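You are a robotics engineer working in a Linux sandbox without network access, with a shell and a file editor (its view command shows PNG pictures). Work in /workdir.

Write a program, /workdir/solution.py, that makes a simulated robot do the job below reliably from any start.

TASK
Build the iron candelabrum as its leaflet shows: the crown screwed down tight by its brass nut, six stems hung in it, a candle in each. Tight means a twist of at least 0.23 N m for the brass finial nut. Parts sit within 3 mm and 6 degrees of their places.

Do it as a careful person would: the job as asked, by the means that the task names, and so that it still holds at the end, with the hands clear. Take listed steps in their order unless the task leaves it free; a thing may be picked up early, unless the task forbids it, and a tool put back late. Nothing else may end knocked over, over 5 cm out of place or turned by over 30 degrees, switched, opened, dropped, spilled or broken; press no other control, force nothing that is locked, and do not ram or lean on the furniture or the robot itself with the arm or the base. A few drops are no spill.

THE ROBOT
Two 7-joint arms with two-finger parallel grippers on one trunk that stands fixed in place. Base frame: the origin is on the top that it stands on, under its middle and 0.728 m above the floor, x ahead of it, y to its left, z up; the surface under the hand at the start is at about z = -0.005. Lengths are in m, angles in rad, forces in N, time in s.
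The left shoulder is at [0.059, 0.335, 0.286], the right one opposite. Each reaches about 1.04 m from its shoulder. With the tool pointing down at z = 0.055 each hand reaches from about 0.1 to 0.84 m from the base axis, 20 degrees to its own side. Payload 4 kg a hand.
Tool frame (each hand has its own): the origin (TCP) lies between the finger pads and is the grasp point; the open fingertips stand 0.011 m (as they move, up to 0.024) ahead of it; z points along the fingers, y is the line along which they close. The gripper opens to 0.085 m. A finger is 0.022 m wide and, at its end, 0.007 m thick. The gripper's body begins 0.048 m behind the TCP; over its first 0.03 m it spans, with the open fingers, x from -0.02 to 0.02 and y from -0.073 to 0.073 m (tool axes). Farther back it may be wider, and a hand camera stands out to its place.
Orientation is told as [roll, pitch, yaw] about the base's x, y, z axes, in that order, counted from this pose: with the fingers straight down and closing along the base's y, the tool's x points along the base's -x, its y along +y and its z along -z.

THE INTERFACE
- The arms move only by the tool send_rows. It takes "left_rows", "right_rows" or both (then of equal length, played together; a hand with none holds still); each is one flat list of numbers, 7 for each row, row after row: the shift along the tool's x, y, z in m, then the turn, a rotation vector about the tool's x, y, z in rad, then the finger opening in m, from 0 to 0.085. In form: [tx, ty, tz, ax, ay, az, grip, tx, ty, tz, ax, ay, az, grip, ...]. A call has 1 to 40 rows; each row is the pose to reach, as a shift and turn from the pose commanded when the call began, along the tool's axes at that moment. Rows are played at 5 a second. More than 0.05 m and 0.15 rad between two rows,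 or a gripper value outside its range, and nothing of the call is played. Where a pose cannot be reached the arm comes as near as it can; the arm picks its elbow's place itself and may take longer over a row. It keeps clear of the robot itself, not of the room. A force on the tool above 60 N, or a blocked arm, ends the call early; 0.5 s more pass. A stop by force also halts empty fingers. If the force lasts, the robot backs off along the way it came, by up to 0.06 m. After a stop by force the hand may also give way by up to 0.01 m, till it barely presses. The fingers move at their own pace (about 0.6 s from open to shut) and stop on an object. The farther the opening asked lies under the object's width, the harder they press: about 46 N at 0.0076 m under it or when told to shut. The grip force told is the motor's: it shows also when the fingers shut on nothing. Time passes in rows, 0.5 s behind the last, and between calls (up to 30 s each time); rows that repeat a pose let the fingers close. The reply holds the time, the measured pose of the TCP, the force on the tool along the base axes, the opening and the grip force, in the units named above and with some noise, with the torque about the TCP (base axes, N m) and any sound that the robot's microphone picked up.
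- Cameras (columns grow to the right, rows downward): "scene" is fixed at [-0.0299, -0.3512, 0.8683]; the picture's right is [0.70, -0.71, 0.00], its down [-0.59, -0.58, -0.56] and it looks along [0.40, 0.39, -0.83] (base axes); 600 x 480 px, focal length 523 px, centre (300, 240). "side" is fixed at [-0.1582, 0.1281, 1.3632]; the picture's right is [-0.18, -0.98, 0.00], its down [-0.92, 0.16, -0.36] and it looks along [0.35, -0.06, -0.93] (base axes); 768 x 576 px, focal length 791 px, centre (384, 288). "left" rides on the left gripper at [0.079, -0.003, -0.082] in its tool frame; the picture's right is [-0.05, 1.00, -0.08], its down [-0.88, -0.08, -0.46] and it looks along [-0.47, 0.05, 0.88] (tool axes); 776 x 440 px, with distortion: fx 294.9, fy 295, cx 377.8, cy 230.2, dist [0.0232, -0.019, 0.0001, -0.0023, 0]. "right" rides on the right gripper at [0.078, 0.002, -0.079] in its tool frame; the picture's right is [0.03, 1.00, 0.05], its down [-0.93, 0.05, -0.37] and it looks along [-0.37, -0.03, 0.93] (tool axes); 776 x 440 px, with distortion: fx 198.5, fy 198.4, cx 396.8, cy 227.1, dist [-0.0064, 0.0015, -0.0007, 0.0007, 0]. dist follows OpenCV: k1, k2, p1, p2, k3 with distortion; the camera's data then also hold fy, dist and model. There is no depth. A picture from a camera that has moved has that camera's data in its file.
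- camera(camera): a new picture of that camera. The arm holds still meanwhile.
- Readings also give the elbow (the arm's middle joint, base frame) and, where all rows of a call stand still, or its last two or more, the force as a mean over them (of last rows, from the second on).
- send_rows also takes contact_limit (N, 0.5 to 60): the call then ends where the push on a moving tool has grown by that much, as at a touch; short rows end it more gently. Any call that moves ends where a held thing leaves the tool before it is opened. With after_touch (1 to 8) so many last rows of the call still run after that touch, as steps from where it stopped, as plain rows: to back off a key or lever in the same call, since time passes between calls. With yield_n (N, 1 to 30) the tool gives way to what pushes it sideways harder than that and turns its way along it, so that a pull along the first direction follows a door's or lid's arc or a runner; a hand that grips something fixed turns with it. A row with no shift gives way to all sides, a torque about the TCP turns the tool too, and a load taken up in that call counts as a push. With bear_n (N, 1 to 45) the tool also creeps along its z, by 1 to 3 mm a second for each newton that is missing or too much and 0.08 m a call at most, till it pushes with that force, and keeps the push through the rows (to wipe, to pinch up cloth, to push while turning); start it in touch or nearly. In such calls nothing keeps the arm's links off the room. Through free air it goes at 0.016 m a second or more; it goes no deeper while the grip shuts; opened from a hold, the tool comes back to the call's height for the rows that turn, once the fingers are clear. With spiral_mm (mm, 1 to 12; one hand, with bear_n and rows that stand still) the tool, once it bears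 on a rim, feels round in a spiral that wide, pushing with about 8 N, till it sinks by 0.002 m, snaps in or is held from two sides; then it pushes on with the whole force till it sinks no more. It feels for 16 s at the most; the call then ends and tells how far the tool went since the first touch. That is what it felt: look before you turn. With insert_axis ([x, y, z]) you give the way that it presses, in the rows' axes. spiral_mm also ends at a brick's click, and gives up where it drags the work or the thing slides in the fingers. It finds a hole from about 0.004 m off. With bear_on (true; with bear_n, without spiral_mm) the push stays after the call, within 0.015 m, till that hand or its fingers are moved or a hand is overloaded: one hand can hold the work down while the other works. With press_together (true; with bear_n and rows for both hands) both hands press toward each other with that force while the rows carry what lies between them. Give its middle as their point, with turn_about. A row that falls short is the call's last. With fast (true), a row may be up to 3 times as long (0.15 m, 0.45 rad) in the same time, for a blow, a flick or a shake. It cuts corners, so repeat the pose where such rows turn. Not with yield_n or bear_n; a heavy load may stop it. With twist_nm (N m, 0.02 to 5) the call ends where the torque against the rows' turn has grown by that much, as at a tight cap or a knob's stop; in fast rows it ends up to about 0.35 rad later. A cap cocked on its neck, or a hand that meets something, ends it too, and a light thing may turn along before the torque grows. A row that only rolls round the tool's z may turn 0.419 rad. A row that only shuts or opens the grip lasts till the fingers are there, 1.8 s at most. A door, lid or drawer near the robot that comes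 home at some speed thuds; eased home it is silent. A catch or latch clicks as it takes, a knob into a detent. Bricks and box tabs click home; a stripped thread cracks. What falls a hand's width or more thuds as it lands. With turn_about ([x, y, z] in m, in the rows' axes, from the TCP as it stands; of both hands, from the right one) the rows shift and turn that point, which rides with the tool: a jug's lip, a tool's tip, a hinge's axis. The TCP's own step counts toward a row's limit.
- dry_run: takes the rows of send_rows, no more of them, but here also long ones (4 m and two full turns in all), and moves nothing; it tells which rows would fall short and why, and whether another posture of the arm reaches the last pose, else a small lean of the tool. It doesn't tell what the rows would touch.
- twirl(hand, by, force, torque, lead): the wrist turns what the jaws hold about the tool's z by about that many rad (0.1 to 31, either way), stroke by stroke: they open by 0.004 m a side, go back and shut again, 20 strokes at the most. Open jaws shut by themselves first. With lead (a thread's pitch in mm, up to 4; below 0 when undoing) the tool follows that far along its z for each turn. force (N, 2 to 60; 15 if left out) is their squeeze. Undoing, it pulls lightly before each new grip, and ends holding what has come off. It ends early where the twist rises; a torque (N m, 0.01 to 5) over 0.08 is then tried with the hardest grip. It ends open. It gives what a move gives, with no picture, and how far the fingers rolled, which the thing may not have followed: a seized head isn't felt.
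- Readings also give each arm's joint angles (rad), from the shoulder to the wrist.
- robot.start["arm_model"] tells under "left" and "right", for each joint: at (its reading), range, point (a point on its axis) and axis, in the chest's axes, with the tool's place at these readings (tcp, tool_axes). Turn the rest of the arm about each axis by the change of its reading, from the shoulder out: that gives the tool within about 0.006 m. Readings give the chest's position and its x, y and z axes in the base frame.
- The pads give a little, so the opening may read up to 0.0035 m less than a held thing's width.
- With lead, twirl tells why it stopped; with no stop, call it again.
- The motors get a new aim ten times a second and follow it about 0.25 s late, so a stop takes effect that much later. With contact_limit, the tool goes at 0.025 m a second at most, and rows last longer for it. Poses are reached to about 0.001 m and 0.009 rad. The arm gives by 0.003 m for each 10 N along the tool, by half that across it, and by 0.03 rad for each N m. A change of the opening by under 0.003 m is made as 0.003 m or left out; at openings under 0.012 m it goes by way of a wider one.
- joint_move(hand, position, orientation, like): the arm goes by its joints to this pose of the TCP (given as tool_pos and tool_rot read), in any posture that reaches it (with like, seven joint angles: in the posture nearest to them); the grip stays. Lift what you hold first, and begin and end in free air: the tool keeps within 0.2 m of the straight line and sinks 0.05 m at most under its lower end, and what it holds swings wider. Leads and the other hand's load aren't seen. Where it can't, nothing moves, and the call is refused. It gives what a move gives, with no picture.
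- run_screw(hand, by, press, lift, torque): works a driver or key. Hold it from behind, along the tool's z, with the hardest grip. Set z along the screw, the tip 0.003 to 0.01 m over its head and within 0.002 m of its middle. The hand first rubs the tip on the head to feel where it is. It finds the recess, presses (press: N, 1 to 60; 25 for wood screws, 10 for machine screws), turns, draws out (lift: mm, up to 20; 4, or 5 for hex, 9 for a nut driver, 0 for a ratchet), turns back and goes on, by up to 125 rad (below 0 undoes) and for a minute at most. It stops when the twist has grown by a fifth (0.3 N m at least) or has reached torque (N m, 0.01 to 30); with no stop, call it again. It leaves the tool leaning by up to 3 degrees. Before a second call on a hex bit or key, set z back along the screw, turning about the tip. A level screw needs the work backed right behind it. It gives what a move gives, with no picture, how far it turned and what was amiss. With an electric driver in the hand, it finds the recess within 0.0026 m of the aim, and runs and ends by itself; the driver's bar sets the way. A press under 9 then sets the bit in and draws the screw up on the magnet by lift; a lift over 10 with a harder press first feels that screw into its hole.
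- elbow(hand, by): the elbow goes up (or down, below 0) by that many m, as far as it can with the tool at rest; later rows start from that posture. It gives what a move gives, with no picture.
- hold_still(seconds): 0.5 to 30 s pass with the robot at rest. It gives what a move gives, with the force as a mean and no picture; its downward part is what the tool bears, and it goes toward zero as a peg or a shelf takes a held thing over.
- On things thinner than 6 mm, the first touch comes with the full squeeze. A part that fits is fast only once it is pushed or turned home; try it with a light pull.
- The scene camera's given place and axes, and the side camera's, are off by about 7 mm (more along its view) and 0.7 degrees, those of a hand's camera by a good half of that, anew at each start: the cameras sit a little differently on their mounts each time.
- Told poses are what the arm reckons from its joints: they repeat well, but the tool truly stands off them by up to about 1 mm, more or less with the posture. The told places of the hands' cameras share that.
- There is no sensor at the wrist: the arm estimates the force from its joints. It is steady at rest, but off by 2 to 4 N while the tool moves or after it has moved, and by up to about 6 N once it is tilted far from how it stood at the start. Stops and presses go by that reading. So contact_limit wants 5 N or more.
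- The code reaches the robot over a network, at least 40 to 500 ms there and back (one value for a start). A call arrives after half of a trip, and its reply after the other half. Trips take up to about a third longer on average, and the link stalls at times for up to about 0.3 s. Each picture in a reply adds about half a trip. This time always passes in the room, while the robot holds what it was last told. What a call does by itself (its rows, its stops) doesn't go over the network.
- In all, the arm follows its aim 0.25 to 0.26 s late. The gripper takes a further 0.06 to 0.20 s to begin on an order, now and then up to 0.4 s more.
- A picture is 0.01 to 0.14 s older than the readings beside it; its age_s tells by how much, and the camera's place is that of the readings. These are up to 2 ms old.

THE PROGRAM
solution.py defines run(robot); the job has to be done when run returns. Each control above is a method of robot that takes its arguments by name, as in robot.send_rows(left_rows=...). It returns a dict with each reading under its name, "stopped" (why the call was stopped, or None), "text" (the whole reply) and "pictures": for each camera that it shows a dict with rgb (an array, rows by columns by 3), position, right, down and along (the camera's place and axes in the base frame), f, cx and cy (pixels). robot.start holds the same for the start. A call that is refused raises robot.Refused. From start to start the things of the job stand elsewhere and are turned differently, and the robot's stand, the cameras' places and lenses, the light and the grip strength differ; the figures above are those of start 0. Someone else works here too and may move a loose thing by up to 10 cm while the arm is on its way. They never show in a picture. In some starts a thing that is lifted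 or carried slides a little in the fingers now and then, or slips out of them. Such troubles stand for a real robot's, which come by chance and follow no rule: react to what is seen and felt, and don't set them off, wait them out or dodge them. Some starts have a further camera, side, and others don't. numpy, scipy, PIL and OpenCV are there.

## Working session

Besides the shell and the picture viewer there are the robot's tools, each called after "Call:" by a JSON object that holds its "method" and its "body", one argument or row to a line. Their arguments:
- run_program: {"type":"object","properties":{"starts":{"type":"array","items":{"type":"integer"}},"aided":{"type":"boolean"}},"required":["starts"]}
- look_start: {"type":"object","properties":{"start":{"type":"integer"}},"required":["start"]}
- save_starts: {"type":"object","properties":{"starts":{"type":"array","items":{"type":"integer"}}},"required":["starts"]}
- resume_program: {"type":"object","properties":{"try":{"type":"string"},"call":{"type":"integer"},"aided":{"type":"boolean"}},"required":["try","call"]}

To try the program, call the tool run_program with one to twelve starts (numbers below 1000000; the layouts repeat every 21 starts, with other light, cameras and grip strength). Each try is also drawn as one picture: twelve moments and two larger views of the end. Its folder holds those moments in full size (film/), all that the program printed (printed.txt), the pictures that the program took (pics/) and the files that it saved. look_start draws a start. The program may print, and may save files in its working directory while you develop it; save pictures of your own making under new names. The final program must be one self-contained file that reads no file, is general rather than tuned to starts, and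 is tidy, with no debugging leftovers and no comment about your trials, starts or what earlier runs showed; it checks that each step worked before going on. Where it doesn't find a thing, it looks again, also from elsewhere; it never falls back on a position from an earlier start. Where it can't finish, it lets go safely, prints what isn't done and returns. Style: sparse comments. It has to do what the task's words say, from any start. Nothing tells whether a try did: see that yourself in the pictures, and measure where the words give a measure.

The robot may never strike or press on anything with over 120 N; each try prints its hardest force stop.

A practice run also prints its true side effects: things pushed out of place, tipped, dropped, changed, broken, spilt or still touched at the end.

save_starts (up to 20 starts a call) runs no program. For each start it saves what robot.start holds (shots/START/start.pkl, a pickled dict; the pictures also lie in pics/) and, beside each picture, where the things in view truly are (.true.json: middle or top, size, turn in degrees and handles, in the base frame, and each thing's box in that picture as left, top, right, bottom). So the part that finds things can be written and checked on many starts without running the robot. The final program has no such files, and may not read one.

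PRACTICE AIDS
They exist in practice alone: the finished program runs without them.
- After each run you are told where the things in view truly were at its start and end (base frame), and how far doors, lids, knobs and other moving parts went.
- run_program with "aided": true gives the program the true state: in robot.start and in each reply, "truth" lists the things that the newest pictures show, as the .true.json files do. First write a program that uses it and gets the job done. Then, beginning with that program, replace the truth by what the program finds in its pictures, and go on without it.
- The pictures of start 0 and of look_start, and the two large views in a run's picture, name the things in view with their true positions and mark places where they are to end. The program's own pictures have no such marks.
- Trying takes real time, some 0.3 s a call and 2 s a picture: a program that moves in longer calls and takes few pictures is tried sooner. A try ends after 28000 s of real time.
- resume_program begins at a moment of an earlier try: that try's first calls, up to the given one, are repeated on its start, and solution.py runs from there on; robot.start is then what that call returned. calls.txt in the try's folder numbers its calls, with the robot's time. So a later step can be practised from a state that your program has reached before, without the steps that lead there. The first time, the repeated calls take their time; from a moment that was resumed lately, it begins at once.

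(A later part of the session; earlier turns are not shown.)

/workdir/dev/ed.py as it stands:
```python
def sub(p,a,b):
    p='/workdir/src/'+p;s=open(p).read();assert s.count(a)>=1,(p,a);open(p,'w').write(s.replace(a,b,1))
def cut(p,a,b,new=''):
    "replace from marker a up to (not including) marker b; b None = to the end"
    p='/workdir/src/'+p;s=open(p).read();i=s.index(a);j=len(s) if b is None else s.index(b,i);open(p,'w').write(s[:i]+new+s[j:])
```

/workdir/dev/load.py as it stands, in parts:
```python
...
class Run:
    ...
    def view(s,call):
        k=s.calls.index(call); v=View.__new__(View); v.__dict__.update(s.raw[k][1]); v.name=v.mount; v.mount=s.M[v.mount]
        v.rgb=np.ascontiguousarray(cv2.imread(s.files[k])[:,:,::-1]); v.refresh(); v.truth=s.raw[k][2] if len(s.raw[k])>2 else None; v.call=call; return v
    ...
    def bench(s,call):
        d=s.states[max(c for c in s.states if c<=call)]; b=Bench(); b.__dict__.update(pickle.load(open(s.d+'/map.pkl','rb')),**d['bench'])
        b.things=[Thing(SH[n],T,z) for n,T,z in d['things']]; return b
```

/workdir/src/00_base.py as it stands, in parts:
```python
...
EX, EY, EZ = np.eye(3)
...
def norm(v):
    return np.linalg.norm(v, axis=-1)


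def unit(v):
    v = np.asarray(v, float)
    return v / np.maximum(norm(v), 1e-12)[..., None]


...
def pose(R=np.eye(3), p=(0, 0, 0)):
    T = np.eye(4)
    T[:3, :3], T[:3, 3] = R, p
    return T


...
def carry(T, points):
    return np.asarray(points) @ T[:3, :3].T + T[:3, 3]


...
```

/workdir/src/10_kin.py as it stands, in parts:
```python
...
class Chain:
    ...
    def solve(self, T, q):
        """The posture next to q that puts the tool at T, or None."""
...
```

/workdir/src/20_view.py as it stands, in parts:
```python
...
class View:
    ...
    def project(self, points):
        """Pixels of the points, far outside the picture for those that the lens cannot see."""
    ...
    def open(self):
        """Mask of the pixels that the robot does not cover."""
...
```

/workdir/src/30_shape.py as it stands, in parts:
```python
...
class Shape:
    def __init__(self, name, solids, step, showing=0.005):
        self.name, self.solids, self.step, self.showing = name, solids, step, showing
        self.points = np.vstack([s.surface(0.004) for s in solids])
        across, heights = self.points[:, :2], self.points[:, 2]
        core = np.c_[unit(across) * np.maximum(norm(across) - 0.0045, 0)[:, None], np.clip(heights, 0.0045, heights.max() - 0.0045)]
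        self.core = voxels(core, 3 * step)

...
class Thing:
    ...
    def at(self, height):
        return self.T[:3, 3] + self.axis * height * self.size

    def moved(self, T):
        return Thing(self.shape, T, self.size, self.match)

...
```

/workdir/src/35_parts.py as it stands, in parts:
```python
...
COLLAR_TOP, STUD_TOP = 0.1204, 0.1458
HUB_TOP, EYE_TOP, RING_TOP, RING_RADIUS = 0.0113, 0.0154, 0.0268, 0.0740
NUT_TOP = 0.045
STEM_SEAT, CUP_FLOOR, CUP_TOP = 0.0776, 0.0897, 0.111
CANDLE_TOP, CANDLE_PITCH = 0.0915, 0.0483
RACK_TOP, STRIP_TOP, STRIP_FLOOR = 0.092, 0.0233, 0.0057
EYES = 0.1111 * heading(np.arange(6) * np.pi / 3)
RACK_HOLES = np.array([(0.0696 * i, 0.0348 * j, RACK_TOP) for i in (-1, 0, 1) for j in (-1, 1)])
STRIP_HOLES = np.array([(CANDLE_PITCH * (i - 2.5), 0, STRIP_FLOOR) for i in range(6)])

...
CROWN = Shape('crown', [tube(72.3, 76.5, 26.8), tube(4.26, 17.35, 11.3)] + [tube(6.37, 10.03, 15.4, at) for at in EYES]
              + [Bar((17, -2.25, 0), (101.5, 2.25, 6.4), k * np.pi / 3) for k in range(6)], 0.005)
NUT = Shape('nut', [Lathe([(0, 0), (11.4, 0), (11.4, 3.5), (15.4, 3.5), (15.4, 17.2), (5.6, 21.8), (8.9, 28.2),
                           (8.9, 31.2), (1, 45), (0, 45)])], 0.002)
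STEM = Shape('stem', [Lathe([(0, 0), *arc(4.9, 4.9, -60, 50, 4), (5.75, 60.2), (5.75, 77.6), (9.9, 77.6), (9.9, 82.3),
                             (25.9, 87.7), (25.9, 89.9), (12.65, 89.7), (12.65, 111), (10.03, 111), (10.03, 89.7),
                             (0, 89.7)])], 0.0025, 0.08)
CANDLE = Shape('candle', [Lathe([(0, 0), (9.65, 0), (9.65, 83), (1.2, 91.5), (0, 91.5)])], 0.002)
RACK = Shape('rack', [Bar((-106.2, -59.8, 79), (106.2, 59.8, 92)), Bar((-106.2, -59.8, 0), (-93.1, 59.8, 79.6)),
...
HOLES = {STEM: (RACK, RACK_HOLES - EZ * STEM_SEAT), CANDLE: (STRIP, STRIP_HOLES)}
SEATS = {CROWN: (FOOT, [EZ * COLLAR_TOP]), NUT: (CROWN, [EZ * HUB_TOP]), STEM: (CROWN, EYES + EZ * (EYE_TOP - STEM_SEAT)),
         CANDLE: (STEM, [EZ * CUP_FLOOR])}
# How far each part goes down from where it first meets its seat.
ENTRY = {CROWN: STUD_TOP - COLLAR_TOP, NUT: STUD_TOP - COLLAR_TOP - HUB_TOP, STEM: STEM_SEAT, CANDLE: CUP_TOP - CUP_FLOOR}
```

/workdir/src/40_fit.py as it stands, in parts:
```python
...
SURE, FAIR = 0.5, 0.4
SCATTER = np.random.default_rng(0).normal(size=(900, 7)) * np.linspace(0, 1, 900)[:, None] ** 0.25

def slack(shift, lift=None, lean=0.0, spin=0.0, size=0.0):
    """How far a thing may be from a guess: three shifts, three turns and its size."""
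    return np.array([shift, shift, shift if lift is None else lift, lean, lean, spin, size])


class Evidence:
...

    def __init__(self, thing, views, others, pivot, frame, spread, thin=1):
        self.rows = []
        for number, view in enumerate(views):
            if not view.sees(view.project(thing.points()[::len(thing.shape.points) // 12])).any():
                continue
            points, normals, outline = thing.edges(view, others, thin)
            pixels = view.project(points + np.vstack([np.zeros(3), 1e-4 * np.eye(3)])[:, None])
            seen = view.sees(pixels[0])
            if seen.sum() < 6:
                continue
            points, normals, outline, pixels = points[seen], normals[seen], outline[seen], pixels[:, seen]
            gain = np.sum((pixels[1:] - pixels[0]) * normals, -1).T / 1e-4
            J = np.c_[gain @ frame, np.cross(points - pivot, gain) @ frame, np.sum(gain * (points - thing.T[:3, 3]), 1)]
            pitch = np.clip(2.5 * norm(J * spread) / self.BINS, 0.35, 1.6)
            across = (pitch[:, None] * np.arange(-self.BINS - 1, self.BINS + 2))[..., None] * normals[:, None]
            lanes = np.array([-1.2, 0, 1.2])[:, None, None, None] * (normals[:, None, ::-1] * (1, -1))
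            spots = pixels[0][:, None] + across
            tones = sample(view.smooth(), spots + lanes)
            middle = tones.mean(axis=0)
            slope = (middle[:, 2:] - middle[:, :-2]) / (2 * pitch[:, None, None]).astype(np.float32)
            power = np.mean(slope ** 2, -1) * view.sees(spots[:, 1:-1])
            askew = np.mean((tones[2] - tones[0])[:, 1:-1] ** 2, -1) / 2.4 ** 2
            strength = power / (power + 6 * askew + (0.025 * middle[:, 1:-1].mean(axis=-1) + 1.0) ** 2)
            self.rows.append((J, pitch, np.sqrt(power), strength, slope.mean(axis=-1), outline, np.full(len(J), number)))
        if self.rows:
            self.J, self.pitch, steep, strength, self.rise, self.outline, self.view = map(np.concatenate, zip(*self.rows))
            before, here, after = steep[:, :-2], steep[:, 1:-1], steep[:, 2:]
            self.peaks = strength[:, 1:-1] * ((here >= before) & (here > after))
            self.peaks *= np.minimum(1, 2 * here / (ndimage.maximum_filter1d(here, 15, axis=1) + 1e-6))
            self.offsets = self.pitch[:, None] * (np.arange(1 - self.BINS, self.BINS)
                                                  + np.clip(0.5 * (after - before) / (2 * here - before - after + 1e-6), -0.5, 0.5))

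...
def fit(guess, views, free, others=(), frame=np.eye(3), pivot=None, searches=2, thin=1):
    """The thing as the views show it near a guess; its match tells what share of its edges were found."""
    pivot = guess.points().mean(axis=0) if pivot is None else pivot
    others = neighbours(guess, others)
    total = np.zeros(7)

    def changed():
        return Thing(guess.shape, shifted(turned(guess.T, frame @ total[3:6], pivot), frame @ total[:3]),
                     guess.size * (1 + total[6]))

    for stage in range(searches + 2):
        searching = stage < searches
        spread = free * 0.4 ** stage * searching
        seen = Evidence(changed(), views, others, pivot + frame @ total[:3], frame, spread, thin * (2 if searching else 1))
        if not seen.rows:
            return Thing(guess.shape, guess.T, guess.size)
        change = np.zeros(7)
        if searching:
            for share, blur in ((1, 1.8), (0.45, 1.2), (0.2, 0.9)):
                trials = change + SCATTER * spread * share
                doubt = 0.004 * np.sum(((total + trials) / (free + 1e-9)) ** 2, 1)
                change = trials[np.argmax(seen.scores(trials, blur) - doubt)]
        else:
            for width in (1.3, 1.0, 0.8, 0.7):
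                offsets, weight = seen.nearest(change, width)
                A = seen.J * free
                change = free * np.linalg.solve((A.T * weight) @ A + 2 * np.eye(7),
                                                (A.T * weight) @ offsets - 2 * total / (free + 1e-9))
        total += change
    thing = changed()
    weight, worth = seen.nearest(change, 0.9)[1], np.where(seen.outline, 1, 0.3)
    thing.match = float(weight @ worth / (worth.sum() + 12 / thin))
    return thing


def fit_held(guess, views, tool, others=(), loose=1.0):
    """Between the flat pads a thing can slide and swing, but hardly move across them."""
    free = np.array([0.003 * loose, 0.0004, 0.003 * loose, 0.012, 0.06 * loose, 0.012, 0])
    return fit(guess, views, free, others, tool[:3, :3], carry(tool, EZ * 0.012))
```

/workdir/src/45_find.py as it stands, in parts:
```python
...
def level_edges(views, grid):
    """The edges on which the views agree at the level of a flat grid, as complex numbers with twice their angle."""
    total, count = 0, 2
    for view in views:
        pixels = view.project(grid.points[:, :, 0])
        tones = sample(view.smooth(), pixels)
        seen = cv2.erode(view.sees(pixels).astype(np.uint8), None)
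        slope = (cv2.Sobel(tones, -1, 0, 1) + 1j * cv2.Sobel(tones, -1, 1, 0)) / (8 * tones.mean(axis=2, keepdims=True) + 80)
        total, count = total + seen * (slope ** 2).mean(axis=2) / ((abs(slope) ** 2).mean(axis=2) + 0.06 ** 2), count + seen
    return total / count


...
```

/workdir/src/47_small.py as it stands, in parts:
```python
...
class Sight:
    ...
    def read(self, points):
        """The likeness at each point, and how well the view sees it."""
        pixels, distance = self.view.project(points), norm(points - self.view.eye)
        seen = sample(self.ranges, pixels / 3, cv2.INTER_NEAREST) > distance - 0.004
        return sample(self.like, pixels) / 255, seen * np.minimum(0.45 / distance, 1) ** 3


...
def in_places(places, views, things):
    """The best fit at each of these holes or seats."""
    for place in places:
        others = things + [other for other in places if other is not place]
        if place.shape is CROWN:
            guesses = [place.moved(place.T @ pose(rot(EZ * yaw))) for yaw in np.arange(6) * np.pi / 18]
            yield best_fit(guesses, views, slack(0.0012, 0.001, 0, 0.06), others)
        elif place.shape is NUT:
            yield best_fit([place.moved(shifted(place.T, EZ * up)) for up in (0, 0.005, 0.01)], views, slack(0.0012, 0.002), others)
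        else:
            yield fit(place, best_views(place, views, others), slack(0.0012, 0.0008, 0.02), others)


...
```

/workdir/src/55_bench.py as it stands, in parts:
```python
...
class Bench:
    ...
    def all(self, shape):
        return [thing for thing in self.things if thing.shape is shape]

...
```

```bash
cd /workdir && cp -r src /tmp/src_bak1 && python - <<'E'
exec(open('dev/ed.py').read())
# ---- fit: girth nuisance and capped information
sub('30_shape.py',"""    def __init__(self, name, solids, step, showing=0.005):
        self.name, self.solids, self.step, self.showing = name, solids, step, showing""",
"""    \"\"\"Above the height 'showing' it stands out of its seat; 'gloss' is the share of its width that reflections may hide.\"\"\"

    def __init__(self, name, solids, step, showing=0.005, gloss=0.0):
        self.name, self.solids, self.step, self.showing, self.gloss = name, solids, step, showing, gloss""")
sub('35_parts.py',"(1.2, 91.5), (0, 91.5)])], 0.002)","(1.2, 91.5), (0, 91.5)])], 0.002, gloss=0.06)")
sub('35_parts.py',"(8.9, 31.2), (1, 45), (0, 45)])], 0.002)","(8.9, 31.2), (1, 45), (0, 45)])], 0.002, gloss=0.015)")
sub('35_parts.py',"NUT_TOP = 0.045\n","NUT_START, NUT_TRAVEL, PITCH = 0.0045, 0.0096, 0.00125\n")
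sub('35_parts.py',"CANDLE_TOP, CANDLE_PITCH = 0.0915, 0.0483\n","")
sub('35_parts.py',"CANDLE_PITCH * (i","0.0483 * (i")
sub('35_parts.py',"NUT: (CROWN, [EZ * HUB_TOP]), STEM: (CROWN, EYES + EZ * (EYE_TOP - STEM_SEAT)),\n         CANDLE","NUT: (CROWN, [EZ * (HUB_TOP + NUT_TRAVEL)]),\n         STEM: (CROWN, EYES + EZ * (EYE_TOP - STEM_SEAT)), CANDLE")
sub('35_parts.py',"NUT: STUD_TOP - COLLAR_TOP - HUB_TOP,","NUT: NUT_START,")
sub('47_small.py',"for up in (0, 0.005, 0.01)]","for up in (0, -0.005, -0.009)]")
sub('40_fit.py',"size=(900, 7)","size=(900, 8)")
sub('40_fit.py',"pivot, frame, spread, thin=1):","pivot, frame, spread, girth, thin):")
sub('40_fit.py',"""            pixels = view.project(points + np.vstack""","""            aside = unit(np.cross(thing.axis, pivot - view.eye))
            flanks = np.outer((points - thing.at(0)) @ aside, aside)
            pixels = view.project(points + girth * flanks + np.vstack""")
sub('40_fit.py',"np.sum(gain * (points - thing.T[:3, 3]), 1)]","np.sum(gain * (points - thing.at(0)), 1),\n                      np.sum(gain * flanks[seen], 1)]")
sub('40_fit.py',"strength, slope.mean(axis=-1), outline, np.full(len(J), number)))","strength, outline))")
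sub('40_fit.py',"strength, self.rise, self.outline, self.view = map","strength, self.outline = map")
sub('40_fit.py',"for number, view in enumerate(views):","for view in views:")
sub('40_fit.py',"    total = np.zeros(7)\n","    total, free = np.zeros(8), np.r_[free, guess.shape.gloss]\n")
sub('40_fit.py',"frame, spread, thin * (2","frame, spread, total[7], thin * (2")
sub('40_fit.py',"change = np.zeros(7)","change = np.zeros(8)")
sub('40_fit.py',"""                A = seen.J * free
                change = free * np.linalg.solve((A.T * weight) @ A + 2 * np.eye(7),""","""                # The errors within a picture go together, so many edges tell little more than a few.
                A, weight = seen.J * free, weight * min(1, 30 * len(seen.rows) / (weight.sum() + 1))
                change = free * np.linalg.solve((A.T * weight) @ A + 2 * np.eye(8),""")
cut('40_fit.py',"def fit_held",None,'''def fit_held(guess, view, others, slide, sink):
    """Between the flat pads a thing can sink, slide and swing, but hardly move across them."""
    across = view.tool[:3, 1]
    level = unit(np.cross(across, 0.1 * view.tool[:3, 2] - EZ))
    free = np.array([slide, 0.0005, sink, 0.012, 20 * slide, 0.012, 0])
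    return fit(guess, [view], free, others, np.stack([level, across, np.cross(level, across)], 1), carry(view.tool, EZ * 0.012))


''')
E
grep -n "rise\|\.view\b" src/4*.py | grep -v "sight.view\|self.view" | head; cat dev/gt.py dev/d4.py; cat > /tmp/a.py <<'E'
exec(open('/workdir/dev/load.py').read())
r=Run('015_start2'); b=r.bench(269); c=min(b.all(CANDLE),key=lambda t:norm(t.at(0)-(.265,-.42,0)))
for call in (273,275): 
    v=r.view(call)
    for fr in (slack(.003,.0007,.02,.07),slack(.001,.0007,.02)): f=fit(c,[v],fr,b.things); print(call,f.at(0),f.at(.06),f.match)
v=r.view(280)
for g in ((.2586,-.4197,.0986),(.2659,-.4199,.0989),(.2659,-.4199,.1069),(.2659,-.4199,.1029)):
  for a in ((.001,.0007),(.002,.006),(.008,.01)):
    f=fit_held(c.moved(pose(p=g)),v,[],*a); print(g,a,f.at(0),f.axis,round(f.match,2))
E
python /tmp/a.py
```

```text
src/47_small.py:125:        rise = np.clip((seed[2] - table - 0.008 + rng.normal(0, 0.006, (1000, 1))) / bulk, -0.998, 0.998)
src/47_small.py:126:        axes = np.vstack([rise * EZ + np.sqrt(1 - rise ** 2) * heading(rng.uniform(0, 2 * np.pi, 1000)), unit(rng.normal(size=(500, 3)))])
from d1 import *
import io,contextlib
SH={k.name:k for k in (FOOT,CROWN,NUT,STEM,CANDLE,RACK,STRIP)}
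def ground(s):
    f=f'/workdir/dev/cache/gt{s}.pkl';V,T,tz,C=survey(s)
    if not os.path.exists(f):
        with contextlib.redirect_stdout(io.StringIO()): V,T,b=setup(s)
        G=[]
        for x in T:
            k=SH.get(x['name'].split()[-1])
            if k not in (NUT,STEM,CANDLE): continue
            h=k.points[:,2].max()/2
            if any(norm(t.at(h)-x['centre'])<.005 for t in b.all(k)): continue
            F=[]
            for az in np.arange(24)*np.pi/12:
                a=np.sin(np.radians(x['tilt']))*heading(az)+np.cos(np.radians(x['tilt']))*EZ
                g=Thing(k,along_axis(a,x['centre']-a*h*b.size),b.size);F.append(fit(g,best_views(g,V,b.things),slack(.0015,.0015,.06,.06),b.things,pivot=np.array(x['centre'])))
            G.append(max(F,key=lambda t:t.match))
        pickle.dump(([[(t.shape.name,t.T,t.size,t.match) for t in L] for L in (b.things,G)],b.table,b.size,b.wall,b.iron),open(f,'wb'))
    b=Bench();LL,b.table,b.size,b.wall,b.iron=pickle.load(open(f,'rb'));b.things,G=[[Thing(SH[x[0]],*x[1:]) for x in L] for L in LL];b.surface=C
    for m in {v.mount for v in V}: m.iron=tone_of(b.all(FOOT)+b.all(STEM),[v for v in V if v.mount is m])
    return V,T,b,G
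from gt import *
for s in map(int,sys.argv[2:]) if sys.argv[2:] else ALL:
    V,T,b,G=ground(s)
    P=np.vstack([t.points() for t in b.things]);low,high=np.maximum(P.min(0)[:2]-.2,AREA[0]),np.minimum(P.max(0)[:2]+.2,AREA[1])
    for shape in (NUT,STEM,CANDLE):
        L=[g for g in G if g.shape is shape]
        if shape.name[0] not in sys.argv[1] or not L: continue
        t0=time.time();out=[]
        D=lambda f:min(norm(f.at(0)-g.at(0))+norm(f.at(.04)-g.at(.04)) for g in L)/2
        if shape is CANDLE:
            b.things=[t for t in b.things if t.shape is not CANDLE];K=seated(CANDLE,b.the(STRIP),V,b.things);b.things+=K
            out+=['%.2f'%f.match+('*%d'%(1000*D(f)) if D(f)<.012 else '') for f in K]+['|']
        for f in Search(shape,V,b,np.random.default_rng(0)).finds(low,high,len(L)+4):
            d=D(f)
            out.append('%.2f(%.1f)'%(f.match,f.colour)+('*%d'%(1000*d) if d<.012 else ''))
            if f.match>.45: b.things.append(f)
        print(s,shape.name,len(L),round(time.time()-t0,1),*out)
273 [ 0.2623 -0.42    0.0001] [ 0.2618 -0.4197  0.0566] 0.4787681936216827
273 [ 0.2652 -0.4201  0.    ] [ 0.2649 -0.4197  0.0566] 0.445029666698833
275 [ 0.2636 -0.4201  0.    ] [ 0.2634 -0.4198  0.0565] 0.4777306517450178
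275 [ 0.2652 -0.4201  0.0001] [ 0.265  -0.4198  0.0566] 0.45863074226135203
(0.2586, -0.4197, 0.0986) (0.001, 0.0007) [ 0.2585 -0.4196  0.0986] [ 0.0013 -0.0029  1.    ] 0.53
(0.2586, -0.4197, 0.0986) (0.002, 0.006) [ 0.2595 -0.4197  0.1002] [-0.0112 -0.0001  0.9999] 0.48
(0.2586, -0.4197, 0.0986) (0.008, 0.01) [ 0.2649 -0.4193  0.0993] [-0.1055 -0.0074  0.9944] 0.55
(0.2659, -0.4199, 0.0989) (0.001, 0.0007) [ 0.2643 -0.4194  0.0994] [ 0.0131 -0.0051  0.9999] 0.59
(0.2659, -0.4199, 0.0989) (0.002, 0.006) [ 0.2647 -0.4194  0.1001] [ 0.0148 -0.0047  0.9999] 0.61
(0.2659, -0.4199, 0.0989) (0.008, 0.01) [ 0.2567 -0.4197  0.0928] [0.1319 0.001  0.9913] 0.63
(0.2659, -0.4199, 0.1069) (0.001, 0.0007) [ 0.2657 -0.4193  0.1071] [ 0.0015 -0.008   1.    ] 0.46
(0.2659, -0.4199, 0.1069) (0.002, 0.006) [ 0.2647 -0.4194  0.1001] [ 0.0141 -0.0054  0.9999] 0.61
(0.2659, -0.4199, 0.1069) (0.008, 0.01) [ 0.2539 -0.4199  0.1019] [0.1923 0.0031 0.9813] 0.57
(0.2659, -0.4199, 0.1029) (0.001, 0.0007) [ 0.2667 -0.4193  0.1025] [-0.0043 -0.0054  1.    ] 0.54
(0.2659, -0.4199, 0.1029) (0.002, 0.006) [ 0.2647 -0.4194  0.1001] [ 0.0147 -0.0048  0.9999] 0.61
(0.2659, -0.4199, 0.1029) (0.008, 0.01) [ 0.2547 -0.4198  0.0911] [0.1757 0.0029 0.9844] 0.63
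```

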